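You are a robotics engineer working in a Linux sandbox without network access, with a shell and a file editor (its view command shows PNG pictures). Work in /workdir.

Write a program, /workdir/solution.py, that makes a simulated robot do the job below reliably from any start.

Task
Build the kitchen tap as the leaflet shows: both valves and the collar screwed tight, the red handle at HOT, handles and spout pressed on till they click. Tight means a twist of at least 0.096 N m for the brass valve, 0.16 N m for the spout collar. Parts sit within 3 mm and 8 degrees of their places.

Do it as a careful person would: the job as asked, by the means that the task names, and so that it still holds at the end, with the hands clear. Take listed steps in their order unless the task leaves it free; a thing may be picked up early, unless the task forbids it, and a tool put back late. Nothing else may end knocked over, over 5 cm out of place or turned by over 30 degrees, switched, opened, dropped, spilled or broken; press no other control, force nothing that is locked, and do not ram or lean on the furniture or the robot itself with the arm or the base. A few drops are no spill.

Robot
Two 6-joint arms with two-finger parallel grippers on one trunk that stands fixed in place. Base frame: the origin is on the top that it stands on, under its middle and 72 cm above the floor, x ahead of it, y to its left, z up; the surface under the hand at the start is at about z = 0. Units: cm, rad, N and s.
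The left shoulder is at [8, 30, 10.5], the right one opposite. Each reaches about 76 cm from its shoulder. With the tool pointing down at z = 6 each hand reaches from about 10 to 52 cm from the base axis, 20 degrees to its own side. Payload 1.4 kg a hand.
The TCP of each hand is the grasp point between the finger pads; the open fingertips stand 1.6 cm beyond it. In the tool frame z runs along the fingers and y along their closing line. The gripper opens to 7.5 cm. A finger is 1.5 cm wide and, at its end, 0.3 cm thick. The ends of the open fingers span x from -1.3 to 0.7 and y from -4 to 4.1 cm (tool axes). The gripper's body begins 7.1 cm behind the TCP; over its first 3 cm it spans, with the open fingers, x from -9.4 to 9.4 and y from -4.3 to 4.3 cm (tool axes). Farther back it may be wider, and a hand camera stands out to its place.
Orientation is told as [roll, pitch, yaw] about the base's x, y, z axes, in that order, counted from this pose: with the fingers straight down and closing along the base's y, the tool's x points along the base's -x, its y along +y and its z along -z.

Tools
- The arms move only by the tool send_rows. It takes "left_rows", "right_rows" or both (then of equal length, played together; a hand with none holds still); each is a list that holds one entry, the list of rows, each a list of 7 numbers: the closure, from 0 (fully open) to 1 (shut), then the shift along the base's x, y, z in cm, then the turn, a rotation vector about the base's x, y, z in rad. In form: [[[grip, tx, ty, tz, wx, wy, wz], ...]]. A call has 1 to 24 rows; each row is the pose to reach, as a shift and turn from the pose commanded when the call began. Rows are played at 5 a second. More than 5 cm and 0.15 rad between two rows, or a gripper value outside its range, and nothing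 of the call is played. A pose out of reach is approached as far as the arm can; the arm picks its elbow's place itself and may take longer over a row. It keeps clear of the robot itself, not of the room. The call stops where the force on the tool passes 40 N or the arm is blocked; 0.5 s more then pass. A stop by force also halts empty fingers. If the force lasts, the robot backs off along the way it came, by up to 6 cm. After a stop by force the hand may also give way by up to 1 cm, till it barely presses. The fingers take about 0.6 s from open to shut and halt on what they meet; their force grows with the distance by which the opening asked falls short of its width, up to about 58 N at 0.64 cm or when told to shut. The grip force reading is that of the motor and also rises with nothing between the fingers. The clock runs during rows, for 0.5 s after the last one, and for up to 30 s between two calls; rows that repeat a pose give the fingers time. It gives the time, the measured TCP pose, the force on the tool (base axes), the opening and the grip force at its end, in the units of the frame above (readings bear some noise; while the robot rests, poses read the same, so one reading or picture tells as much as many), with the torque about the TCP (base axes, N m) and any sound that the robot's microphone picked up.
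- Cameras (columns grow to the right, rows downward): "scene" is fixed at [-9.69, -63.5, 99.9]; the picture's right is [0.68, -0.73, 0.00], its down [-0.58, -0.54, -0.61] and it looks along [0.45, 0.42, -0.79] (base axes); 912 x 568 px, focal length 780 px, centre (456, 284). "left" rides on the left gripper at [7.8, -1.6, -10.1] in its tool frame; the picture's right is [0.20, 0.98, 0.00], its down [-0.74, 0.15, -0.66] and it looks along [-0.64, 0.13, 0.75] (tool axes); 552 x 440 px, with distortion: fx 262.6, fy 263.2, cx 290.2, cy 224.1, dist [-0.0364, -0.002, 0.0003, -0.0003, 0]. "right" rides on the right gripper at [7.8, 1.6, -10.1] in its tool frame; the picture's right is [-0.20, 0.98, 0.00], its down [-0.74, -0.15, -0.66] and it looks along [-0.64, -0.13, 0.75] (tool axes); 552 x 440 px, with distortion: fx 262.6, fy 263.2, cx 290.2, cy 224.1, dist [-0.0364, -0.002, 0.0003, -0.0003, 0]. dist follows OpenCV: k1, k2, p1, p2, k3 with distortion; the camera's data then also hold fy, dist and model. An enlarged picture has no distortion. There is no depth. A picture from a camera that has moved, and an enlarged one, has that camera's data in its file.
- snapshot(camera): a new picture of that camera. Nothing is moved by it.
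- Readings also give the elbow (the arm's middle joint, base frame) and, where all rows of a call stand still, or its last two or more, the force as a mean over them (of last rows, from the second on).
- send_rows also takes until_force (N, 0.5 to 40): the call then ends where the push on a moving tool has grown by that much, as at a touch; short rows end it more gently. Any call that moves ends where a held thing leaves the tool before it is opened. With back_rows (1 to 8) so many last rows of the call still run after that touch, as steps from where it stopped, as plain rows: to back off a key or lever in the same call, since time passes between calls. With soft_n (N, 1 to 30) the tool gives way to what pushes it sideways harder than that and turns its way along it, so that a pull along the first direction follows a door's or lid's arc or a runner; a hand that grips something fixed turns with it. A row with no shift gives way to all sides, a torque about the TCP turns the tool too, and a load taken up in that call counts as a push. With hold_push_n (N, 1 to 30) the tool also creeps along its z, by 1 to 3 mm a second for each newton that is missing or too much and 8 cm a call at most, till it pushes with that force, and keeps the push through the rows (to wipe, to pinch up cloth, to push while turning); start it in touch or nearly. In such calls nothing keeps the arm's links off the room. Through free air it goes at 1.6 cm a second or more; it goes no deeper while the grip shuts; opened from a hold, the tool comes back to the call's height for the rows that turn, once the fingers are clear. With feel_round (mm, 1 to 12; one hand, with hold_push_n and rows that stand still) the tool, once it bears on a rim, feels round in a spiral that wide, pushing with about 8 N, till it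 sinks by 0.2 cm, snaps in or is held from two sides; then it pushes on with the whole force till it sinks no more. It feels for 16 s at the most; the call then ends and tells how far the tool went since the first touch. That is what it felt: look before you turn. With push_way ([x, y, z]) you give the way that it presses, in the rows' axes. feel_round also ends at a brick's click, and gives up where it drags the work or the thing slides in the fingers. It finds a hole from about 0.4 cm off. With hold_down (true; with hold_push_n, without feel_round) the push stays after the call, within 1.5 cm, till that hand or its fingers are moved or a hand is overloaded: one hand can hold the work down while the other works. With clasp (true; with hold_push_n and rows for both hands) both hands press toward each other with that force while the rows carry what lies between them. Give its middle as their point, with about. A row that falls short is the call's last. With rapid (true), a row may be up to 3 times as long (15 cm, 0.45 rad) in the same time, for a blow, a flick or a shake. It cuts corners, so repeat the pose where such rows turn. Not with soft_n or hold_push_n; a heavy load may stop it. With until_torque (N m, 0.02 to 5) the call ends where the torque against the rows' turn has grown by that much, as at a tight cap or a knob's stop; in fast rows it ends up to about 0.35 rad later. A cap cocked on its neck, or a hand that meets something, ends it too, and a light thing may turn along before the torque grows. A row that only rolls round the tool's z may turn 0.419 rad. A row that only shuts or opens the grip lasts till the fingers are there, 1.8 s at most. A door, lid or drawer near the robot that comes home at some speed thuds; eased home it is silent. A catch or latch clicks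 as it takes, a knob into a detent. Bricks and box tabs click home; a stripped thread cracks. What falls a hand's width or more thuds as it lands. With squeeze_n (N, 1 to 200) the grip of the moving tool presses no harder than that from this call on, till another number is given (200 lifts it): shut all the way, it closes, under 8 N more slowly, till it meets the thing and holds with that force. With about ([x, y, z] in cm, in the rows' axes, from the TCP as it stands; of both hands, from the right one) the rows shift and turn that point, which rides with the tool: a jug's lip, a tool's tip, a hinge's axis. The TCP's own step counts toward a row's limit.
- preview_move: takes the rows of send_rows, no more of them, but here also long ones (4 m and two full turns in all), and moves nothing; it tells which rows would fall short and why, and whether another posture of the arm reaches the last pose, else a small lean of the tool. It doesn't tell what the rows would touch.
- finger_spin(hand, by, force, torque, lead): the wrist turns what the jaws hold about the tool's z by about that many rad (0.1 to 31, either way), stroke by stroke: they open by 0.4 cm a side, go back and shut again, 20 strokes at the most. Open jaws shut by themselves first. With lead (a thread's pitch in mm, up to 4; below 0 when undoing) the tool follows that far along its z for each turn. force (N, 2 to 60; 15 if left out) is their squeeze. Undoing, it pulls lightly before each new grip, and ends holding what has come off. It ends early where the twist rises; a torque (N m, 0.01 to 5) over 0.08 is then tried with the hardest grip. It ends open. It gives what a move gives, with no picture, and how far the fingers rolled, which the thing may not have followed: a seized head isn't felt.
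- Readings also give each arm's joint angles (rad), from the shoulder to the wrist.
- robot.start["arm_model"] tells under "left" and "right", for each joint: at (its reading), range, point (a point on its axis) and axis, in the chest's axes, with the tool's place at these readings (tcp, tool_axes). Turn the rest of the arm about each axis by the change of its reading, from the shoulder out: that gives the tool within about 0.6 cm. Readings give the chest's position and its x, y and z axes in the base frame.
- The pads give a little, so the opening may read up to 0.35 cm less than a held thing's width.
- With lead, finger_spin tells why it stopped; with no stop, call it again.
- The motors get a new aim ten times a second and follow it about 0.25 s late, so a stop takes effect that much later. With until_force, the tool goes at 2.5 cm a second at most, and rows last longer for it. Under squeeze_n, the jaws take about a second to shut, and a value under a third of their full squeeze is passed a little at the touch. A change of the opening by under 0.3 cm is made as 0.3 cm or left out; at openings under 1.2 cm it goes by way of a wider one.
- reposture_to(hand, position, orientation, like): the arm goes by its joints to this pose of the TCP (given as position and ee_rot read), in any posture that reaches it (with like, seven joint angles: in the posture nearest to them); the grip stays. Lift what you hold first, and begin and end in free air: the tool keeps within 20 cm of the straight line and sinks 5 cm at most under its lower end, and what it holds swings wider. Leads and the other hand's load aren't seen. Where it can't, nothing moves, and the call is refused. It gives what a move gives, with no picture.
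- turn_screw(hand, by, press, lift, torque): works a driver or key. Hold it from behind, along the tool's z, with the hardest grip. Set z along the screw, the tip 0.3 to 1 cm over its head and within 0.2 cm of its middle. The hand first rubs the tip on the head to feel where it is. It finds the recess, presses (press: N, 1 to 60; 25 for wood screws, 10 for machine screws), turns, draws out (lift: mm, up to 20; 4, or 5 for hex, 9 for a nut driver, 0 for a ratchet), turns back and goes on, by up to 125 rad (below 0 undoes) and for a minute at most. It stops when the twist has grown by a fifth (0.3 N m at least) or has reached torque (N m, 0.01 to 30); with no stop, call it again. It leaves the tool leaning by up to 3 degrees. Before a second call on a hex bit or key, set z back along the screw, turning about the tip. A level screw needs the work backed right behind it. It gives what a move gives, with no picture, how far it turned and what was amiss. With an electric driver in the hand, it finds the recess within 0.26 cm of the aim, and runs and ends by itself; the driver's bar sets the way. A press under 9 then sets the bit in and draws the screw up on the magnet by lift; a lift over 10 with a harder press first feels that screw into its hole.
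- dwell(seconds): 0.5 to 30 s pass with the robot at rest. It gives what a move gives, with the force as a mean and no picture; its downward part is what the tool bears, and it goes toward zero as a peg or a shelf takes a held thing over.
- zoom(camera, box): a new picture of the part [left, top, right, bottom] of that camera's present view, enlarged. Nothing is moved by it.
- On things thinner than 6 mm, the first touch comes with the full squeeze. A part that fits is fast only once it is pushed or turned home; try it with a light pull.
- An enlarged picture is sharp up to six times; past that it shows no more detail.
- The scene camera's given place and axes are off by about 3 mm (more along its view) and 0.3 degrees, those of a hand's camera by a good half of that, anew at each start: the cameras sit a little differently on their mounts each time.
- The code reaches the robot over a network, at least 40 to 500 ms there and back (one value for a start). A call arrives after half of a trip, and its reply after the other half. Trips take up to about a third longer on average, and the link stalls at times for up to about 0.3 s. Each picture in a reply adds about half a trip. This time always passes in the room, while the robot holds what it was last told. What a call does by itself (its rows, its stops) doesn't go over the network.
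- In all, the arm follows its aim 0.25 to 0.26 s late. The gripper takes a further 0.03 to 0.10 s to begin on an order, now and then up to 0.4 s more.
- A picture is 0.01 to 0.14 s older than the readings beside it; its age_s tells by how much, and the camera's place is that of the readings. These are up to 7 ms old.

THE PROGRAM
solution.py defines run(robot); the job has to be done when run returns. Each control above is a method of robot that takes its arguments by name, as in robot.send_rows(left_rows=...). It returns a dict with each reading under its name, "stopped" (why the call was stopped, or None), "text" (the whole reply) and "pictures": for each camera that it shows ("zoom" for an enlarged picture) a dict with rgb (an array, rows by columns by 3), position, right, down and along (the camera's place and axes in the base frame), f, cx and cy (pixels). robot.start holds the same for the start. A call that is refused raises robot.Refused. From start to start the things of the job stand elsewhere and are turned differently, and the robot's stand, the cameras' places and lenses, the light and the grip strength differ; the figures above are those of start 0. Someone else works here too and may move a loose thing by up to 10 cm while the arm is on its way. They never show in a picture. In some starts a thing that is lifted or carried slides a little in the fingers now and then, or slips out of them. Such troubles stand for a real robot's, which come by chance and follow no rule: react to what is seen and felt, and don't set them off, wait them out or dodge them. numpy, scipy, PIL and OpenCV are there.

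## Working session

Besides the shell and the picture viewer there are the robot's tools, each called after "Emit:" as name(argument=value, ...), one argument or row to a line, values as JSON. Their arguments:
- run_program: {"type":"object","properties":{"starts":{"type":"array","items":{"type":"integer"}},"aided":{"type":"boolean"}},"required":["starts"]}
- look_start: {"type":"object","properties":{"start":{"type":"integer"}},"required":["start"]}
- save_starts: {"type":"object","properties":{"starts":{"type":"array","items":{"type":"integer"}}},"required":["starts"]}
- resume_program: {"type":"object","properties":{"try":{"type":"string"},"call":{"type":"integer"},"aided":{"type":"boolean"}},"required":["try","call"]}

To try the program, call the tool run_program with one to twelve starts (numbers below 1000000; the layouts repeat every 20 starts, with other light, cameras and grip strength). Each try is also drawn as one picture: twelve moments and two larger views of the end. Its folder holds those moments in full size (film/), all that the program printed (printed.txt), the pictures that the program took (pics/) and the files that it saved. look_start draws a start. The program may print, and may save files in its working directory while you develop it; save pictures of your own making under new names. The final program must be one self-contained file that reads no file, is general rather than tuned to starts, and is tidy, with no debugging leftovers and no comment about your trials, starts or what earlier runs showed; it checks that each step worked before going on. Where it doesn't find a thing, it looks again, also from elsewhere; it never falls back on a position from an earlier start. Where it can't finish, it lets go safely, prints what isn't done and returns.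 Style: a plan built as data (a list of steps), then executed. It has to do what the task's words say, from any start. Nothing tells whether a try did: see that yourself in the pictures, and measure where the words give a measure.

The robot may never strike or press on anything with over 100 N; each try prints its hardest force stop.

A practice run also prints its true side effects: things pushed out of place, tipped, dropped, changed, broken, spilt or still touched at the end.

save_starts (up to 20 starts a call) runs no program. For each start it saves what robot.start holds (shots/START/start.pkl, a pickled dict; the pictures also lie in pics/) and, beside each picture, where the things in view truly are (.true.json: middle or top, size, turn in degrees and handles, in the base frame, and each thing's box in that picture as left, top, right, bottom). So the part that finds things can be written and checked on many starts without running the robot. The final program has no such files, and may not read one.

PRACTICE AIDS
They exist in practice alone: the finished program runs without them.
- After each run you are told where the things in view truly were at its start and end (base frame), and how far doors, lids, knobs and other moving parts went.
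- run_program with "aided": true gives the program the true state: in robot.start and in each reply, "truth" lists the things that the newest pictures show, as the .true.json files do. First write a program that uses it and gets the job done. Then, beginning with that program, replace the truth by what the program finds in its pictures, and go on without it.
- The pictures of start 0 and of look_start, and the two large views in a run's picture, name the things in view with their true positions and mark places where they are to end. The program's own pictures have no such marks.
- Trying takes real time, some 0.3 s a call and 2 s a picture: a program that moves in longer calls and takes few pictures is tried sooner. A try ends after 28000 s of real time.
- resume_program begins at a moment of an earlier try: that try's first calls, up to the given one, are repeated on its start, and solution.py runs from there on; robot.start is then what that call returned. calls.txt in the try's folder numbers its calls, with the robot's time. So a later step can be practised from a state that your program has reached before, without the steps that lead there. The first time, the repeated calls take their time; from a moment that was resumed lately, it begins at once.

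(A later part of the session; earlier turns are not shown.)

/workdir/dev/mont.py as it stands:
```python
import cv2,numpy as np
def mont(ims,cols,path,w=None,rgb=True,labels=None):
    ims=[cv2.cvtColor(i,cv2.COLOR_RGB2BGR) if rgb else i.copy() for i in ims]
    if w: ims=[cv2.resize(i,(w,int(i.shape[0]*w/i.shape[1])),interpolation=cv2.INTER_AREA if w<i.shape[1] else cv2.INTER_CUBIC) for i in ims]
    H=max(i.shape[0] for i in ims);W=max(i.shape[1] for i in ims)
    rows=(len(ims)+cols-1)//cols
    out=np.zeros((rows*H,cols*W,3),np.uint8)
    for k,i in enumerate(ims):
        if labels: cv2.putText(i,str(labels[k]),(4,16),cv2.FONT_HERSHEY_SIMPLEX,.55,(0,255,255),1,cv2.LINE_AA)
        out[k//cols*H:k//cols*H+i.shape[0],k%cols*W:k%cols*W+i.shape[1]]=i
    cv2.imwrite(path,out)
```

Emit:
run_program(
  starts=[112,113,114,115,116,117,118,119,120,121,122,123],
  aided=false,
)

```text
start 112: the program ran to its end; ended at 2449 s after 1089 calls; force stops 0; side effects: none; picture: runs/033_start112/film.png
truly, at the start (base frame, cm): valve shroud middle [24.0, -26.8, 2.1], turned -90.0 degrees; valve shroud middle [27.5, -33.2, 2.1], turned -90.0 degrees; flow limiter middle [25.0, -13.0, 1.8], turned -90.0 degrees; spout bush middle [25.0, -5.5, 2.6], turned -90.0 degrees; brass valve middle [35.5, 13.0, 3.9], turned -90.0 degrees; red tap handle middle [42.5, 19.7, 2.7], turned -90.0 degrees; brass valve middle [42.8, 13.0, 3.9], turned -90.0 degrees; blue tap handle middle [38.3, 25.7, 2.7], turned -90.0 degrees; spout collar middle [25.0, 2.0, 2.3], turned -90.0 degrees; swan neck spout middle [33.2, -27.0, 3.4], turned -125.0 degrees; tap leaflet middle [59.6, -43.7, 13.3], turned -90.0 degrees; tap body middle [36.5, -4.0, 6.0], turned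 -90.0 degrees; tap kit board middle [32.5, -4.0, 1.4], turned -90.0 degrees; vice jaw middle [41.4, 64.0, 9.3], slid to -0.2 (shut -0.2, open 5.5); worktop end piece middle [72.0, 45.0, 19.4], turned 0.0 degrees; vice handle middle [29.3, 64.0, 5.7], turned to 0.0 degrees (shut 0.0, open 4900.0)
truly, at the end (base frame, cm): valve shroud middle [36.5, 4.5, 10.5], turned -97.0 degrees; valve shroud middle [36.6, -12.5, 10.5], turned -46.0 degrees; brass valve middle [36.6, -12.4, 10.1], turned -90.0 degrees; red tap handle middle [36.6, 4.6, 13.0], turned -114.0 degrees; brass valve middle [36.6, 4.6, 10.1], turned -90.0 degrees; blue tap handle middle [36.6, -12.4, 13.0], turned -136.0 degrees; spout collar middle [36.6, -3.9, 10.5], turned -81.0 degrees; swan neck spout middle [30.1, -4.0, 19.4], turned -89.0 degrees; orange t-shirt middle [7.7, -59.7, 4.4], its own corners (two of the hem, then the upper outer ends) [[-1.7, -60.5, 0.3], [8.7, -57.9, 0.2], [-0.4, -72.6, 1.2], [0.8, -53.8, 0.1]], the middle of its top edge [18.7, -62.9, 0.5], 12% lying open; vice handle middle [29.3, 64.0, 5.7], turned to 0.0 degrees (shut 0.0, open 4900.0); vice jaw middle [41.4, 64.0, 9.3], slid to -0.2 (shut -0.2, open 5.5); tap leaflet middle [59.6, -43.7, 13.3], turned -90.0 degrees; tap body middle [36.6, -3.9, 6.0], turned -90.0 degrees; tap kit board middle [32.5, -4.0, 1.4], turned -90.0 degrees
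truly, parts that move: vice jaw slides from -2 (shut) to 55 (open) mm: -2 at the start, -2 to -2 on the way, -2 at the end; vice handle turns from 0 (shut) to 4900 (open) degrees: 0 at the start, 0 to 0 on the way, 0 at the end
valve at COLD: tightened with 0.42 N m
valve at COLD: done
valve at HOT: tightened with 0.51 N m
valve at HOT: done
shroud at HOT: done
shroud at COLD: done
red handle at HOT: done
blue handle at COLD: done
limiter at middle: done
bush at middle: done
collar at middle: tightened with 0.65 N m
collar at middle: done
spout at middle: done
The tap is built.

start 113: the program ran to its end; ended at 2322 s after 1099 calls; force stops 0; side effects: none; picture: runs/033_start113/film.png
truly, at the start (base frame, cm): valve shroud middle [24.0, -26.8, 2.1], turned -90.0 degrees; valve shroud middle [27.5, -33.2, 2.1], turned -90.0 degrees; flow limiter middle [25.0, -13.0, 1.8], turned -90.0 degrees; spout bush middle [25.0, -5.5, 2.6], turned -90.0 degrees; brass valve middle [35.5, 13.0, 3.9], turned -90.0 degrees; red tap handle middle [42.5, 19.7, 2.7], turned -90.0 degrees; brass valve middle [42.8, 13.0, 3.9], turned -90.0 degrees; blue tap handle middle [38.3, 25.7, 2.7], turned -90.0 degrees; spout collar middle [25.0, 2.0, 2.3], turned -90.0 degrees; swan neck spout middle [33.2, -27.0, 3.4], turned -125.0 degrees; tap leaflet middle [59.0, -43.5, 13.3], turned -90.0 degrees; tap body middle [36.5, -4.0, 6.0], turned -90.0 degrees; tap kit board middle [32.5, -4.0, 1.4], turned -90.0 degrees; vice jaw middle [41.4, 64.0, 9.3], slid to -0.2 (shut -0.2, open 5.5); worktop end piece middle [72.0, 45.0, 19.4], turned 0.0 degrees; orange t-shirt middle [7.7, -59.7, 4.4], its own corners (two of the hem, then the upper outer ends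) [[-1.7, -60.5, 0.3], [8.7, -57.9, 0.2], [-0.4, -72.6, 1.2], [0.8, -53.8, 0.1]], the middle of its top edge [18.7, -62.9, 0.5], 12% lying open
truly, at the end (base frame, cm): valve shroud middle [36.6, 4.6, 10.5], turned -98.0 degrees; valve shroud middle [36.6, -12.4, 10.5], turned -6.0 degrees; brass valve middle [36.6, -12.4, 10.1], turned -89.0 degrees; red tap handle middle [36.6, 4.6, 13.0], turned -115.0 degrees; brass valve middle [36.6, 4.6, 10.1], turned -91.0 degrees; blue tap handle middle [36.6, -12.4, 13.0], turned -136.0 degrees; spout collar middle [36.6, -3.9, 10.5], turned -125.0 degrees; swan neck spout middle [30.1, -4.0, 19.4], turned -89.0 degrees; orange t-shirt middle [7.7, -59.7, 4.4], its own corners (two of the hem, then the upper outer ends) [[-1.7, -60.5, 0.3], [8.7, -57.9, 0.2], [-0.4, -72.6, 1.2], [0.8, -53.8, 0.1]], the middle of its top edge [18.7, -62.9, 0.5], 12% lying open; vice jaw middle [41.4, 64.0, 9.3], slid to -0.2 (shut -0.2, open 5.5); tap leaflet middle [59.0, -43.5, 13.3], turned -90.0 degrees; tap body middle [36.6, -3.9, 6.0], turned -90.0 degrees; tap kit board middle [32.5, -4.0, 1.4], turned -90.0 degrees
truly, parts that move: vice jaw slides from -2 (shut) to 55 (open) mm: -2 at the start, -2 to -2 on the way, -2 at the end; vice handle turns from 0 (shut) to 4900 (open) degrees: 0 at the start, 0 to 0 on the way, 0 at the end
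valve at COLD: tightened with 0.60 N m
valve at COLD: done
valve at HOT: the fingers have caught the valve amiss
valve at HOT: tightened with 0.52 N m
valve at HOT: done
shroud at HOT: done
shroud at COLD: the shroud is not where it was
shroud at COLD: done
red handle at HOT: done
blue handle at COLD: done
limiter at middle: done
bush at middle: done
collar at middle: tightened with 0.67 N m
collar at middle: done
spout at middle: done
The tap is built.

start 114: the program ran to its end; ended at 1760 s after 862 calls; force stops 0; side effects: none; picture: runs/033_start114/film.png
truly, at the start (base frame, cm): valve shroud middle [24.0, -26.8, 2.1], turned -90.0 degrees; valve shroud middle [27.5, -33.2, 2.1], turned -90.0 degrees; flow limiter middle [25.0, -13.0, 1.8], turned -90.0 degrees; spout bush middle [25.0, -5.5, 2.6], turned -90.0 degrees; brass valve middle [35.5, 13.0, 3.9], turned -90.0 degrees; red tap handle middle [42.5, 19.7, 2.7], turned -90.0 degrees; brass valve middle [42.8, 13.0, 3.9], turned -90.0 degrees; blue tap handle middle [38.3, 25.7, 2.7], turned -90.0 degrees; spout collar middle [25.0, 2.0, 2.3], turned -90.0 degrees; swan neck spout middle [33.2, -27.0, 3.4], turned -125.0 degrees; tap leaflet middle [59.4, -45.5, 13.3], turned -87.0 degrees; tap body middle [36.5, -4.0, 6.0], turned -90.0 degrees; tap kit board middle [32.5, -4.0, 1.4], turned -90.0 degrees; vice jaw middle [41.4, 64.0, 9.3], slid to -0.2 (shut -0.2, open 5.5); worktop end piece middle [72.0, 45.0, 19.4], turned 0.0 degrees; orange t-shirt middle [7.7, -59.7, 4.4], its own corners (two of the hem, then the upper outer ends) [[-1.7, -60.5, 0.3], [8.7, -57.9, 0.2], [-0.4, -72.6, 1.2], [0.8, -53.8, 0.1]], the middle of its top edge [18.7, -62.9, 0.5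], 12% lying open
truly, at the end (base frame, cm): valve shroud middle [36.5, 4.5, 10.5], turned -95.0 degrees; valve shroud middle [36.5, -12.6, 10.5], turned -49.0 degrees; spout bush middle [36.1, -4.2, 11.7], turned -92.0 degrees; brass valve middle [36.5, -12.5, 10.1], turned -91.0 degrees; red tap handle middle [36.6, 4.5, 13.0], turned -115.0 degrees; brass valve middle [36.6, 4.5, 10.1], turned -90.0 degrees; blue tap handle middle [36.5, -12.5, 13.0], turned -136.0 degrees; spout collar middle [25.0, 2.0, 2.3], turned -90.0 degrees; swan neck spout middle [33.2, -27.0, 3.4], turned -126.0 degrees; orange t-shirt middle [7.7, -59.7, 4.4], its own corners (two of the hem, then the upper outer ends) [[-1.7, -60.5, 0.3], [8.7, -57.9, 0.2], [-0.4, -72.6, 1.2], [0.8, -53.8, 0.1]], the middle of its top edge [18.7, -62.9, 0.5], 12% lying open; vice jaw middle [41.4, 64.0, 9.3], slid to -0.2 (shut -0.2, open 5.5); tap leaflet middle [59.4, -45.5, 13.3], turned -87.0 degrees; tap body middle [36.5, -4.0, 6.0], turned -90.0 degrees; tap kit board middle [32.5, -4.0, 1.4], turned -90.0 degrees
truly, parts that move: vice jaw slides from -2 (shut) to 55 (open) mm: -2 at the start, -2 to -2 on the way, -2 at the end
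valve at COLD: tightened with 0.52 N m
valve at COLD: done
valve at HOT: tightened with 0.57 N m
valve at HOT: done
shroud at HOT: done
shroud at COLD: done
red handle at HOT: done
blue handle at COLD: done
limiter at middle: done
bush at middle: the bush is not seen in its socket
bush at middle: the bush is not seen in its socket
bush at middle: the bush is not seen in its socket
bush at middle: the bush is not seen in its socket
bush at middle: the bush is not seen in its socket
bush at middle: the bush is not seen in its socket
Not done: bush at middle; collar at middle; spout at middle

start 115: the program ran to its end; ended at 2789 s after 1122 calls; force stops 0; side effects: none; picture: runs/033_start115/film.png
truly, at the start (base frame, cm): valve shroud middle [24.0, -26.8, 2.1], turned -90.0 degrees; valve shroud middle [27.5, -33.2, 2.1], turned -90.0 degrees; brass valve middle [35.5, 13.0, 3.9], turned -90.0 degrees; red tap handle middle [42.5, 19.7, 2.7], turned -90.0 degrees; brass valve middle [42.8, 13.0, 3.9], turned -90.0 degrees; blue tap handle middle [38.3, 25.7, 2.7], turned -90.0 degrees; spout collar middle [25.0, 2.0, 2.3], turned -90.0 degrees; swan neck spout middle [33.2, -27.0, 3.4], turned -125.0 degrees; tap leaflet middle [59.5, -45.8, 13.3], turned -85.0 degrees; tap body middle [36.5, -4.0, 6.0], turned -90.0 degrees; tap kit board middle [32.5, -4.0, 1.4], turned -90.0 degrees; vice jaw middle [41.4, 64.0, 9.3], slid to -0.2 (shut -0.2, open 5.5); worktop end piece middle [72.0, 45.0, 19.4], turned 0.0 degrees; vice handle middle [29.3, 64.0, 5.7], turned to 0.0 degrees (shut 0.0, open 4900.0); orange t-shirt middle [7.7, -59.7, 4.4], its own corners (two of the hem, then the upper outer ends) [[-1.7, -60.5, 0.3],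 [8.7, -57.9, 0.2], [-0.4, -72.6, 1.2], [0.8, -53.8, 0.1]], the middle of its top edge [18.7, -62.9, 0.5], 12% lying open
truly, at the end (base frame, cm): valve shroud middle [36.7, 4.4, 10.5], turned -8.0 degrees; valve shroud middle [36.7, -12.6, 10.5], turned -50.0 degrees; brass valve middle [36.6, -12.5, 10.1], turned -90.0 degrees; red tap handle middle [36.6, 4.5, 13.0], turned -115.0 degrees; brass valve middle [36.6, 4.5, 10.1], turned -90.0 degrees; blue tap handle middle [36.6, -12.5, 13.0], turned -133.0 degrees; spout collar middle [36.6, -4.0, 10.5], turned -126.0 degrees; swan neck spout middle [30.2, -4.1, 19.4], turned -90.0 degrees; vice handle middle [29.3, 64.0, 5.7], turned to 0.0 degrees (shut 0.0, open 4900.0); orange t-shirt middle [7.7, -59.7, 4.4], its own corners (two of the hem, then the upper outer ends) [[-1.7, -60.5, 0.3], [8.7, -57.9, 0.2], [-0.4, -72.6, 1.2], [0.8, -53.8, 0.1]], the middle of its top edge [18.7, -62.9, 0.5], 12% lying open; vice jaw middle [41.4, 64.0, 9.3], slid to -0.2 (shut -0.2, open 5.5); tap leaflet middle [59.5, -45.8, 13.3], turned -85.0 degrees; tap body middle [36.6, -4.0, 6.0], turned -90.0 degrees; tap kit board middle [32.6, -4.0, 1.4], turned -90.0 degrees
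truly, parts that move: vice jaw slides from -2 (shut) to 55 (open) mm: -2 at the start, -2 to -2 on the way, -2 at the end; vice handle turns from 0 (shut) to 4900 (open) degrees: 0 at the start, 0 to 0 on the way, 0 at the end
valve at COLD: tightened with 0.44 N m
valve at COLD: done
valve at HOT: tightened with 0.37 N m
valve at HOT: done
shroud at HOT: done
shroud at COLD: done
red handle at HOT: done
blue handle at COLD: done
limiter at middle: the limiter is not where it was
limiter at middle: done
bush at middle: done
collar at middle: tightened with 0.55 N m
collar at middle: done
spout at middle: done
The tap is built.

start 116: the program ran to its end; ended at 2060 s after 978 calls; force stops 0; side effects: none; picture: runs/033_start116/film.png
truly, at the start (base frame, cm): valve shroud middle [24.0, -26.8, 2.1], turned -90.0 degrees; valve shroud middle [27.5, -33.2, 2.1], turned -90.0 degrees; flow limiter middle [25.0, -13.0, 1.8], turned -90.0 degrees; spout bush middle [25.0, -5.5, 2.6], turned -90.0 degrees; brass valve middle [35.5, 13.0, 3.9], turned -90.0 degrees; red tap handle middle [42.5, 19.7, 2.7], turned -90.0 degrees; brass valve middle [42.8, 13.0, 3.9], turned -90.0 degrees; blue tap handle middle [38.3, 25.7, 2.7], turned -90.0 degrees; spout collar middle [25.0, 2.0, 2.3], turned -90.0 degrees; swan neck spout middle [33.2, -27.0, 3.4], turned -125.0 degrees; tap leaflet middle [61.5, -43.9, 13.3], turned -90.0 degrees; tap body middle [36.5, -4.0, 6.0], turned -90.0 degrees; tap kit board middle [32.5, -4.0, 1.4], turned -90.0 degrees; vice jaw middle [41.4, 64.0, 9.3], slid to -0.2 (shut -0.2, open 5.5); worktop end piece middle [72.0, 45.0, 19.4], turned 0.0 degrees; orange t-shirt middle [7.7, -59.7, 4.4], its own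 corners (two of the hem, then the upper outer ends) [[-1.7, -60.5, 0.3], [8.7, -57.9, 0.2], [-0.4, -72.6, 1.2], [0.8, -53.8, 0.1]], the middle of its top edge [18.7, -62.9, 0.5], 12% lying open
truly, at the end (base frame, cm): valve shroud middle [36.4, 4.5, 10.5], turned -96.0 degrees; valve shroud middle [36.5, -12.6, 10.5], turned -50.0 degrees; brass valve middle [36.5, -12.5, 10.1], turned -90.0 degrees; red tap handle middle [36.5, 4.5, 13.0], turned -114.0 degrees; brass valve middle [36.5, 4.5, 10.1], turned -91.0 degrees; blue tap handle middle [36.5, -12.5, 13.0], turned -136.0 degrees; spout collar middle [36.5, -4.0, 10.5], turned -79.0 degrees; swan neck spout middle [30.0, -4.1, 19.4], turned -90.0 degrees; orange t-shirt middle [7.7, -59.7, 4.4], its own corners (two of the hem, then the upper outer ends) [[-1.7, -60.5, 0.3], [8.7, -57.9, 0.2], [-0.4, -72.6, 1.2], [0.8, -53.8, 0.1]], the middle of its top edge [18.7, -62.9, 0.5], 12% lying open; vice jaw middle [41.4, 64.0, 9.3], slid to -0.2 (shut -0.2, open 5.5); tap leaflet middle [61.5, -43.9, 13.3], turned -90.0 degrees; tap body middle [36.5, -4.0, 6.0], turned -90.0 degrees; tap kit board middle [32.5, -4.0, 1.4], turned -90.0 degrees
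truly, parts that move: vice jaw slides from -2 (shut) to 55 (open) mm: -2 at the start, -2 to -2 on the way, -2 at the end
valve at COLD: tightened with 0.51 N m
valve at COLD: done
valve at HOT: tightened with 0.58 N m
valve at HOT: done
shroud at HOT: done
shroud at COLD: done
red handle at HOT: done
blue handle at COLD: done
limiter at middle: done
bush at middle: done
collar at middle: tightened with 0.71 N m
collar at middle: done
spout at middle: done
The tap is built.

start 117: the program ran to its end; ended at 2202 s after 1079 calls; force stops 0; side effects: none; picture: runs/033_start117/film.png
truly, at the start (base frame, cm): valve shroud middle [24.0, -26.8, 2.1], turned -90.0 degrees; valve shroud middle [27.5, -33.2, 2.1], turned -90.0 degrees; flow limiter middle [25.0, -13.0, 1.8], turned -90.0 degrees; spout bush middle [25.0, -5.5, 2.6], turned -90.0 degrees; brass valve middle [35.5, 13.0, 3.9], turned -90.0 degrees; red tap handle middle [42.5, 19.7, 2.7], turned -90.0 degrees; brass valve middle [42.8, 13.0, 3.9], turned -90.0 degrees; blue tap handle middle [38.3, 25.7, 2.7], turned -90.0 degrees; spout collar middle [25.0, 2.0, 2.3], turned -90.0 degrees; swan neck spout middle [33.2, -27.0, 3.4], turned -125.0 degrees; tap leaflet middle [60.6, -44.5, 13.3], turned -87.0 degrees; tap body middle [36.5, -4.0, 6.0], turned -90.0 degrees; tap kit board middle [32.5, -4.0, 1.4], turned -90.0 degrees; vice jaw middle [41.4, 64.0, 9.3], slid to -0.2 (shut -0.2, open 5.5); worktop end piece middle [72.0, 45.0, 19.4], turned 0.0 degrees; orange t-shirt middle [7.7, -59.7, 4.4], its own corners (two of the hem, then the upper outer ends) [[-1.7, -60.5, 0.3], [8.7, -57.9, 0.2], [-0.4, -72.6, 1.2], [0.8, -53.8, 0.1]], the middle of its top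 edge [18.7, -62.9, 0.5], 12% lying open
truly, at the end (base frame, cm): valve shroud middle [36.6, 4.4, 10.5], turned -98.0 degrees; valve shroud middle [36.5, -12.6, 10.5], turned -51.0 degrees; brass valve middle [36.6, -12.6, 10.1], turned -90.0 degrees; red tap handle middle [36.6, 4.4, 13.0], turned -114.0 degrees; brass valve middle [36.6, 4.4, 10.1], turned -91.0 degrees; blue tap handle middle [36.6, -12.6, 13.0], turned -137.0 degrees; spout collar middle [36.6, -4.1, 10.5], turned -79.0 degrees; swan neck spout middle [30.1, -4.0, 19.4], turned -91.0 degrees; vice jaw middle [41.4, 64.0, 9.3], slid to -0.2 (shut -0.2, open 5.5); orange t-shirt middle [7.7, -59.7, 4.4], its own corners (two of the hem, then the upper outer ends) [[-1.7, -60.5, 0.3], [8.7, -57.9, 0.2], [-0.4, -72.6, 1.2], [0.8, -53.8, 0.1]], the middle of its top edge [18.7, -62.9, 0.5], 12% lying open; tap leaflet middle [60.6, -44.5, 13.3], turned -87.0 degrees; tap body middle [36.6, -4.1, 6.0], turned -90.0 degrees; tap kit board middle [32.6, -4.0, 1.4], turned -90.0 degrees
truly, parts that move: vice jaw slides from -2 (shut) to 55 (open) mm: -2 at the start, -2 to -2 on the way, -2 at the end; vice handle turns from 0 (shut) to 4900 (open) degrees: 0 at the start, 0 to 0 on the way, 0 at the end
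valve at COLD: tightened with 0.53 N m
valve at COLD: done
valve at HOT: tightened with 0.51 N m
valve at HOT: done
shroud at HOT: done
shroud at COLD: done
red handle at HOT: done
blue handle at COLD: done
limiter at middle: done
bush at middle: done
collar at middle: tightened with 0.57 N m
collar at middle: done
spout at middle: the spout does not click home
spout at middle: done
The tap is built.

start 118: the program ran to its end; ended at 2187 s after 1038 calls; force stops 0; side effects: none; picture: runs/033_start118/film.png
truly, at the start (base frame, cm): valve shroud middle [24.0, -26.8, 2.1], turned -90.0 degrees; valve shroud middle [27.5, -33.2, 2.1], turned -90.0 degrees; spout bush middle [25.0, -5.5, 2.6], turned -90.0 degrees; brass valve middle [35.5, 13.0, 3.9], turned -90.0 degrees; red tap handle middle [42.5, 19.7, 2.7], turned -90.0 degrees; brass valve middle [42.8, 13.0, 3.9], turned -90.0 degrees; blue tap handle middle [38.3, 25.7, 2.7], turned -90.0 degrees; spout collar middle [25.0, 2.0, 2.3], turned -90.0 degrees; swan neck spout middle [33.2, -27.0, 3.4], turned -125.0 degrees; tap leaflet middle [58.0, -43.9, 13.3], turned -90.0 degrees; tap body middle [36.5, -4.0, 6.0], turned -90.0 degrees; tap kit board middle [32.5, -4.0, 1.4], turned -90.0 degrees; vice jaw middle [41.4, 64.0, 9.3], slid to -0.2 (shut -0.2, open 5.5); worktop end piece middle [72.0, 45.0, 19.4], turned 0.0 degrees; vice handle middle [29.3, 64.0, 5.7], turned to 0.0 degrees (shut 0.0, open 4900.0); orange t-shirt middle [7.7, -59.7, 4.4], its own corners (two of the hem, then the upper outer ends) [[-1.7, -60.5, 0.3], [8.7, -57.9, 0.2], [-0.4, -72.6, 1.2], [0.8, -53.8, 0.1]], the middle of its top edge [18.7, -62.9, 0.5], 12% lying open
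truly, at the end (base frame, cm): valve shroud middle [36.4, 4.4, 10.5], turned -96.0 degrees; valve shroud middle [36.4, -12.6, 10.5], turned -49.0 degrees; brass valve middle [36.5, -12.5, 10.1], turned -91.0 degrees; red tap handle middle [36.5, 4.5, 13.0], turned -113.0 degrees; brass valve middle [36.5, 4.5, 10.1], turned -91.0 degrees; blue tap handle middle [36.5, -12.5, 13.0], turned -136.0 degrees; spout collar middle [36.5, -4.0, 10.5], turned -139.0 degrees; swan neck spout middle [30.0, -4.1, 19.4], turned -89.0 degrees; vice handle middle [29.3, 64.0, 5.7], turned to 0.0 degrees (shut 0.0, open 4900.0); orange t-shirt middle [7.7, -59.7, 4.4], its own corners (two of the hem, then the upper outer ends) [[-1.7, -60.5, 0.3], [8.7, -57.9, 0.2], [-0.4, -72.6, 1.2], [0.8, -53.8, 0.1]], the middle of its top edge [18.7, -62.9, 0.5], 12% lying open; vice jaw middle [41.4, 64.0, 9.3], slid to -0.2 (shut -0.2, open 5.5); tap leaflet middle [58.0, -43.9, 13.3], turned -90.0 degrees; tap body middle [36.5, -4.0, 6.0], turned -90.0 degrees; tap kit board middle [32.5, -4.0, 1.4], turned -90.0 degrees
truly, parts that move: vice jaw slides from -2 (shut) to 55 (open) mm: -2 at the start, -2 to -2 on the way, -2 at the end; vice handle turns from 0 (shut) to 4900 (open) degrees: 0 at the start, 0 to 0 on the way, 0 at the end
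valve at COLD: tightened with 0.43 N m
valve at COLD: done
valve at HOT: the left arm was stopped: stopped in row 5 (left hand): the held thing left the tool; the commanded pose is now the measured one
valve at HOT: tightened with 0.45 N m
valve at HOT: done
shroud at HOT: done
shroud at COLD: done
red handle at HOT: done
blue handle at COLD: done
limiter at middle: done
bush at middle: done
collar at middle: tightened with 0.50 N m
collar at middle: done
spout at middle: done
The tap is built.

start 119: the program ran to its end; ended at 2193 s after 992 calls; force stops 0; side effects: none; picture: runs/033_start119/film.png
truly, at the start (base frame, cm): valve shroud middle [24.0, -26.8, 2.1], turned -90.0 degrees; valve shroud middle [27.5, -33.2, 2.1], turned -90.0 degrees; spout bush middle [25.0, -5.5, 2.6], turned -90.0 degrees; brass valve middle [35.5, 13.0, 3.9], turned -90.0 degrees; red tap handle middle [42.5, 19.7, 2.7], turned -90.0 degrees; brass valve middle [42.8, 13.0, 3.9], turned -90.0 degrees; blue tap handle middle [38.3, 25.7, 2.7], turned -90.0 degrees; spout collar middle [25.0, 2.0, 2.3], turned -90.0 degrees; swan neck spout middle [33.2, -27.0, 3.4], turned -125.0 degrees; tap leaflet middle [58.4, -44.3, 13.3], turned -91.0 degrees; tap body middle [36.5, -4.0, 6.0], turned -90.0 degrees; tap kit board middle [32.5, -4.0, 1.4], turned -90.0 degrees; vice jaw middle [41.4, 64.0, 9.3], slid to -0.2 (shut -0.2, open 5.5); worktop end piece middle [72.0, 45.0, 19.4], turned 0.0 degrees; vice handle middle [29.3, 64.0, 5.7], turned to 0.0 degrees (shut 0.0, open 4900.0); orange t-shirt middle [7.7, -59.7, 4.4], its own corners (two of the hem, then the upper outer ends) [[-1.7, -60.5, 0.3], [8.7, -57.9, 0.2], [-0.4, -72.6, 1.2],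 [0.8, -53.8, 0.1]], the middle of its top edge [18.7, -62.9, 0.5], 12% lying open
truly, at the end (base frame, cm): valve shroud middle [36.4, 4.5, 10.5], turned -97.0 degrees; valve shroud middle [36.5, -12.4, 10.5], turned -52.0 degrees; brass valve middle [36.5, -12.4, 10.1], turned -90.0 degrees; red tap handle middle [36.5, 4.6, 13.0], turned -114.0 degrees; brass valve middle [36.5, 4.6, 10.1], turned -90.0 degrees; blue tap handle middle [36.5, -12.4, 13.0], turned -136.0 degrees; spout collar middle [36.5, -3.9, 10.5], turned -139.0 degrees; swan neck spout middle [30.0, -4.0, 19.4], turned -90.0 degrees; vice handle middle [29.3, 64.0, 5.7], turned to 0.0 degrees (shut 0.0, open 4900.0); orange t-shirt middle [7.7, -59.7, 4.4], its own corners (two of the hem, then the upper outer ends) [[-1.7, -60.5, 0.3], [8.7, -57.9, 0.2], [-0.4, -72.6, 1.2], [0.8, -53.8, 0.1]], the middle of its top edge [18.7, -62.9, 0.5], 12% lying open; vice jaw middle [41.4, 64.0, 9.3], slid to -0.2 (shut -0.2, open 5.5); tap leaflet middle [58.4, -44.3, 13.3], turned -91.0 degrees; tap body middle [36.5, -3.9, 6.0], turned -90.0 degrees; tap kit board middle [32.5, -4.0, 1.4], turned -90.0 degrees
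truly, parts that move: vice jaw slides from -2 (shut) to 55 (open) mm: -2 at the start, -2 to -2 on the way, -2 at the end; vice handle turns from 0 (shut) to 4900 (open) degrees: 0 at the start, 0 to 0 on the way, 0 at the end
valve at COLD: tightened with 0.51 N m
valve at COLD: done
valve at HOT: tightened with 0.46 N m
valve at HOT: done
shroud at HOT: done
shroud at COLD: done
red handle at HOT: done
blue handle at COLD: done
limiter at middle: done
bush at middle: done
collar at middle: tightened with 0.55 N m
collar at middle: done
spout at middle: done
The tap is built.

start 120: the program ran to its end; ended at 2257 s after 1032 calls; force stops 0; side effects: none; picture: runs/033_start120/film.png
truly, at the start (base frame, cm): valve shroud middle [24.0, -26.8, 2.1], turned -90.0 degrees; valve shroud middle [27.5, -33.2, 2.1], turned -90.0 degrees; flow limiter middle [25.0, -13.0, 1.8], turned -90.0 degrees; spout bush middle [25.0, -5.5, 2.6], turned -90.0 degrees; brass valve middle [35.5, 13.0, 3.9], turned -90.0 degrees; red tap handle middle [42.5, 19.7, 2.7], turned -90.0 degrees; brass valve middle [42.8, 13.0, 3.9], turned -90.0 degrees; blue tap handle middle [38.3, 25.7, 2.7], turned -90.0 degrees; spout collar middle [25.0, 2.0, 2.3], turned -90.0 degrees; swan neck spout middle [33.2, -27.0, 3.4], turned -125.0 degrees; tap leaflet middle [60.2, -45.4, 13.3], turned -90.0 degrees; tap body middle [36.5, -4.0, 6.0], turned -90.0 degrees; tap kit board middle [32.5, -4.0, 1.4], turned -90.0 degrees; vice jaw middle [41.4, 64.0, 9.3], slid to -0.2 (shut -0.2, open 5.5); worktop end piece middle [72.0, 45.0, 19.4], turned 0.0 degrees; vice handle middle [29.3, 64.0, 5.7], turned to 0.0 degrees (shut 0.0, open 4900.0)
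truly, at the end (base frame, cm): valve shroud middle [36.4, 4.6, 10.5], turned -96.0 degrees; valve shroud middle [36.4, -12.5, 10.5], turned -51.0 degrees; brass valve middle [36.5, -12.4, 10.1], turned -91.0 degrees; red tap handle middle [36.5, 4.6, 13.0], turned -114.0 degrees; brass valve middle [36.5, 4.6, 10.1], turned -90.0 degrees; blue tap handle middle [36.5, -12.4, 13.0], turned -136.0 degrees; spout collar middle [36.5, -3.9, 10.5], turned -81.0 degrees; swan neck spout middle [30.0, -3.9, 19.4], turned -90.0 degrees; vice handle middle [29.3, 64.0, 5.7], turned to 0.0 degrees (shut 0.0, open 4900.0); orange t-shirt middle [7.7, -59.7, 4.4], its own corners (two of the hem, then the upper outer ends) [[-1.7, -60.5, 0.3], [8.7, -57.9, 0.2], [-0.4, -72.6, 1.2], [0.8, -53.8, 0.1]], the middle of its top edge [18.7, -62.9, 0.5], 12% lying open; vice jaw middle [41.4, 64.0, 9.3], slid to -0.2 (shut -0.2, open 5.5); tap leaflet middle [60.2, -45.4, 13.3], turned -90.0 degrees; tap body middle [36.5, -3.9, 6.0], turned -90.0 degrees; tap kit board middle [32.5, -4.0, 1.4], turned -90.0 degrees
truly, parts that move: vice jaw slides from -2 (shut) to 55 (open) mm: -2 at the start, -2 to -2 on the way, -2 at the end; vice handle turns from 0 (shut) to 4900 (open) degrees: 0 at the start, 0 to 0 on the way, 0 at the end
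valve at COLD: tightened with 0.54 N m
valve at COLD: done
valve at HOT: tightened with 0.50 N m
valve at HOT: done
shroud at HOT: done
shroud at COLD: done
red handle at HOT: done
blue handle at COLD: done
limiter at middle: done
bush at middle: done
collar at middle: tightened with 0.62 N m
collar at middle: done
spout at middle: done
The tap is built.

start 121: the program ran to its end; ended at 2361 s after 1064 calls; force stops 0; side effects: none; picture: runs/033_start121/film.png
truly, at the start (base frame, cm): valve shroud middle [24.0, -26.8, 2.1], turned -90.0 degrees; valve shroud middle [27.5, -33.2, 2.1], turned -90.0 degrees; flow limiter middle [25.0, -13.0, 1.8], turned -90.0 degrees; spout bush middle [25.0, -5.5, 2.6], turned -90.0 degrees; brass valve middle [35.5, 13.0, 3.9], turned -90.0 degrees; red tap handle middle [42.5, 19.7, 2.7], turned -90.0 degrees; brass valve middle [42.8, 13.0, 3.9], turned -90.0 degrees; blue tap handle middle [38.3, 25.7, 2.7], turned -90.0 degrees; spout collar middle [25.0, 2.0, 2.3], turned -90.0 degrees; swan neck spout middle [33.2, -27.0, 3.4], turned -125.0 degrees; tap leaflet middle [59.2, -45.4, 13.3], turned -86.0 degrees; tap body middle [36.5, -4.0, 6.0], turned -90.0 degrees; tap kit board middle [32.5, -4.0, 1.4], turned -90.0 degrees; vice jaw middle [41.4, 64.0, 9.3], slid to -0.2 (shut -0.2, open 5.5); worktop end piece middle [72.0, 45.0, 19.4], turned 0.0 degrees; vice handle middle [29.3, 64.0, 5.7], turned to 0.0 degrees (shut 0.0, open 4900.0)
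truly, at the end (base frame, cm): valve shroud middle [36.4, 4.5, 10.5], turned -94.0 degrees; valve shroud middle [36.4, -12.4, 10.5], turned -48.0 degrees; brass valve middle [36.5, -12.5, 10.1], turned -90.0 degrees; red tap handle middle [36.5, 4.5, 13.0], turned -115.0 degrees; brass valve middle [36.5, 4.5, 10.1], turned -90.0 degrees; blue tap handle middle [36.5, -12.5, 13.0], turned -136.0 degrees; spout collar middle [36.5, -4.0, 10.5], turned -82.0 degrees; swan neck spout middle [30.0, -4.1, 19.4], turned -89.0 degrees; orange t-shirt middle [7.7, -59.7, 4.4], its own corners (two of the hem, then the upper outer ends) [[-1.7, -60.5, 0.3], [8.7, -57.9, 0.2], [-0.4, -72.6, 1.2], [0.8, -53.8, 0.1]], the middle of its top edge [18.7, -62.9, 0.5], 12% lying open; vice handle middle [29.3, 64.0, 5.7], turned to 0.0 degrees (shut 0.0, open 4900.0); tap leaflet middle [59.2, -45.4, 13.3], turned -86.0 degrees; vice jaw middle [41.4, 64.0, 9.3], slid to -0.2 (shut -0.2, open 5.5); tap body middle [36.5, -4.0, 6.0], turned -90.0 degrees; tap kit board middle [32.5, -4.0, 1.4], turned -90.0 degrees
truly, parts that move: vice jaw slides from -2 (shut) to 55 (open) mm: -2 at the start, -2 to -2 on the way, -2 at the end; vice handle turns from 0 (shut) to 4900 (open) degrees: 0 at the start, 0 to 0 on the way, 0 at the end
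valve at COLD: tightened with 0.36 N m
valve at COLD: done
valve at HOT: tightened with 0.46 N m
valve at HOT: done
shroud at HOT: done
shroud at COLD: done
red handle at HOT: done
blue handle at COLD: done
limiter at middle: done
bush at middle: done
collar at middle: tightened with 0.54 N m
collar at middle: done
spout at middle: done
The tap is built.

start 122: the program ran to its end; ended at 2163 s after 1033 calls; force stops 0; side effects: none; picture: runs/033_start122/film.png
truly, at the start (base frame, cm): valve shroud middle [24.0, -26.8, 2.1], turned -90.0 degrees; valve shroud middle [27.5, -33.2, 2.1], turned -90.0 degrees; flow limiter middle [25.0, -13.0, 1.8], turned -90.0 degrees; spout bush middle [25.0, -5.5, 2.6], turned -90.0 degrees; brass valve middle [35.5, 13.0, 3.9], turned -90.0 degrees; red tap handle middle [42.5, 19.7, 2.7], turned -90.0 degrees; brass valve middle [42.8, 13.0, 3.9], turned -90.0 degrees; blue tap handle middle [38.3, 25.7, 2.7], turned -90.0 degrees; spout collar middle [25.0, 2.0, 2.3], turned -90.0 degrees; swan neck spout middle [33.2, -27.0, 3.4], turned -125.0 degrees; tap leaflet middle [60.0, -44.3, 13.3], turned -88.0 degrees; tap body middle [36.5, -4.0, 6.0], turned -90.0 degrees; tap kit board middle [32.5, -4.0, 1.4], turned -90.0 degrees; vice jaw middle [41.4, 64.0, 9.3], slid to -0.2 (shut -0.2, open 5.5); worktop end piece middle [72.0, 45.0, 19.4], turned 0.0 degrees; vice handle middle [29.3, 64.0, 5.7], turned to 0.0 degrees (shut 0.0, open 4900.0)
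truly, at the end (base frame, cm): valve shroud middle [36.6, 4.4, 10.5], turned -96.0 degrees; valve shroud middle [36.6, -12.5, 10.5], turned -51.0 degrees; brass valve middle [36.5, -12.5, 10.1], turned -91.0 degrees; red tap handle middle [36.6, 4.5, 13.0], turned -115.0 degrees; brass valve middle [36.6, 4.5, 10.1], turned -90.0 degrees; blue tap handle middle [36.5, -12.5, 13.0], turned -134.0 degrees; spout collar middle [36.5, -4.0, 10.5], turned -125.0 degrees; swan neck spout middle [30.1, -4.0, 19.4], turned -90.0 degrees; vice handle middle [29.3, 64.0, 5.7], turned to 0.0 degrees (shut 0.0, open 4900.0); vice jaw middle [41.4, 64.0, 9.3], slid to -0.2 (shut -0.2, open 5.5); orange t-shirt middle [7.7, -59.7, 4.4], its own corners (two of the hem, then the upper outer ends) [[-1.7, -60.5, 0.3], [8.7, -57.9, 0.2], [-0.4, -72.6, 1.2], [0.8, -53.8, 0.1]], the middle of its top edge [18.7, -62.9, 0.5], 12% lying open; tap leaflet middle [60.0, -44.3, 13.3], turned -88.0 degrees; tap body middle [36.5, -4.0, 6.0], turned -90.0 degrees; tap kit board middle [32.5, -4.0, 1.4], turned -90.0 degrees
truly, parts that move: vice jaw slides from -2 (shut) to 55 (open) mm: -2 at the start, -2 to -2 on the way, -2 at the end; vice handle turns from 0 (shut) to 4900 (open) degrees: 0 at the start, 0 to 0 on the way, 0 at the end
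valve at COLD: tightened with 0.47 N m
valve at COLD: done
valve at HOT: tightened with 0.55 N m
valve at HOT: done
shroud at HOT: done
shroud at COLD: done
red handle at HOT: done
blue handle at COLD: done
limiter at middle: done
bush at middle: done
collar at middle: tightened with 0.60 N m
collar at middle: done
spout at middle: done
The tap is built.

start 123: the program ran to its end; ended at 2049 s after 997 calls; force stops 0; side effects: none; picture: runs/033_start123/film.png
truly, at the start (base frame, cm): valve shroud middle [24.0, -26.8, 2.1], turned -90.0 degrees; valve shroud middle [27.5, -33.2, 2.1], turned -90.0 degrees; spout bush middle [25.0, -5.5, 2.6], turned -90.0 degrees; brass valve middle [35.5, 13.0, 3.9], turned -90.0 degrees; red tap handle middle [42.5, 19.7, 2.7], turned -90.0 degrees; brass valve middle [42.8, 13.0, 3.9], turned -90.0 degrees; blue tap handle middle [38.3, 25.7, 2.7], turned -90.0 degrees; spout collar middle [25.0, 2.0, 2.3], turned -90.0 degrees; swan neck spout middle [33.2, -27.0, 3.4], turned -125.0 degrees; tap leaflet middle [59.9, -43.7, 13.3], turned -93.0 degrees; tap body middle [36.5, -4.0, 6.0], turned -90.0 degrees; tap kit board middle [32.5, -4.0, 1.4], turned -90.0 degrees; vice jaw middle [41.4, 64.0, 9.3], slid to -0.2 (shut -0.2, open 5.5); worktop end piece middle [72.0, 45.0, 19.4], turned 0.0 degrees; vice handle middle [29.3, 64.0, 5.7], turned to 0.0 degrees (shut 0.0, open 4900.0); orange t-shirt middle [7.7, -59.7, 4.4], its own corners (two of the hem, then the upper outer ends) [[-1.7, -60.5, 0.3], [8.7, -57.9, 0.2], [-0.4, -72.6, 1.2], [0.8, -53.8, 0.1]], the middle of its top edge [18.7, -62.9, 0.5], 12% lying open
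truly, at the end (base frame, cm): valve shroud middle [36.6, 4.5, 10.5], turned -8.0 degrees; valve shroud middle [36.6, -12.5, 10.5], turned -51.0 degrees; brass valve middle [36.6, -12.5, 10.1], turned -90.0 degrees; red tap handle middle [36.6, 4.5, 13.0], turned -114.0 degrees; brass valve middle [36.6, 4.5, 10.1], turned -90.0 degrees; blue tap handle middle [36.6, -12.5, 13.0], turned -137.0 degrees; spout collar middle [36.6, -4.0, 10.5], turned -125.0 degrees; swan neck spout middle [30.1, -4.1, 19.4], turned -89.0 degrees; vice handle middle [29.3, 64.0, 5.7], turned to 0.0 degrees (shut 0.0, open 4900.0); orange t-shirt middle [7.7, -59.7, 4.4], its own corners (two of the hem, then the upper outer ends) [[-1.7, -60.5, 0.3], [8.7, -57.9, 0.2], [-0.4, -72.6, 1.2], [0.8, -53.8, 0.1]], the middle of its top edge [18.7, -62.9, 0.5], 12% lying open; vice jaw middle [41.4, 64.0, 9.3], slid to -0.2 (shut -0.2, open 5.5); tap leaflet middle [59.9, -43.7, 13.3], turned -93.0 degrees; tap body middle [36.6, -4.0, 6.0], turned -90.0 degrees; tap kit board middle [32.5, -4.0, 1.4], turned -90.0 degrees
truly, parts that move: vice jaw slides from -2 (shut) to 55 (open) mm: -2 at the start, -2 to -2 on the way, -2 at the end; vice handle turns from 0 (shut) to 4900 (open) degrees: 0 at the start, 0 to 0 on the way, 0 at the end
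valve at COLD: tightened with 0.59 N m
valve at COLD: done
valve at HOT: tightened with 0.43 N m
valve at HOT: done
shroud at HOT: done
shroud at COLD: done
red handle at HOT: done
blue handle at COLD: done
limiter at middle: done
bush at middle: done
collar at middle: tightened with 0.47 N m
collar at middle: done
spout at middle: done
The tap is built.
```

```bash
cd /workdir; ls; ls -d runs/033* 2>/dev/null | head -20; cat src/*.py | cmp - solution.py && echo same; cat tmp/t65.py; cat dev/pr.sh; cat dev/f.sh
```

```text
__pycache__
body.py
dev
mk.sh
pics
runs
shots
solution.py
src
start0
tmp
runs/033_start112
runs/033_start113
runs/033_start114
runs/033_start115
runs/033_start116
runs/033_start117
runs/033_start118
runs/033_start119
runs/033_start120
runs/033_start121
runs/033_start122
runs/033_start123
same
import sys,glob,os,cv2,json
sys.path.insert(0,'/workdir/dev')
from mont import mont
d=glob.glob(f'/workdir/runs/{sys.argv[1]}*')[0]
calls=[l.split() for l in open(d+'/calls.txt') if l[0].isdigit()]
z=[(int(c[0]),float(c[1])) for c in calls if c[-1]=='zoom']
fs=sorted(glob.glob(d+'/pics/*_zoom.png'),key=lambda s:int(os.path.basename(s).split('_')[0]))[-len(z):]
a,b,n=map(int,sys.argv[2:5]); k=float(sys.argv[5]); cols=int(sys.argv[6])
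sel=[(c,f) for (c,t),f in zip(z,fs) if a<=c<=b]
if len(sys.argv)>7: sel=[(c,f) for c,f in sel if json.load(open(f[:-3]+'json'))['f']>float(sys.argv[7])]
sel=sel[::n]
mont([cv2.resize(cv2.cvtColor(cv2.imread(f),cv2.COLOR_BGR2RGB),None,fx=k,fy=k,interpolation=cv2.INTER_AREA) for c,f in sel],cols,'/workdir/tmp/a.png',labels=[c for c,f in sel]); print(len(sel))
#!/bin/bash
# pr.sh run [grep -v pattern] [width]
cat /workdir/runs/$1*/log.txt | grep -v "${2:-zzzz}" | sed 's/ lag \(\[[^]]*\]\) \[[^]]*\]/ lag \1/; s/  */ /g; s/\[ /[/g; s/ \]/]/g' | cut -c1-${3:-200}
#!/bin/bash
sed 's/true (\[\([^]]*\)\], /true \1 (/; s/send_rows: //; s/foot \[[^]]*\]//' | grep -v "route\|stops so far'\]\|stops so far: .'\]\|head pan" | cut -c1-${1:-150}
```

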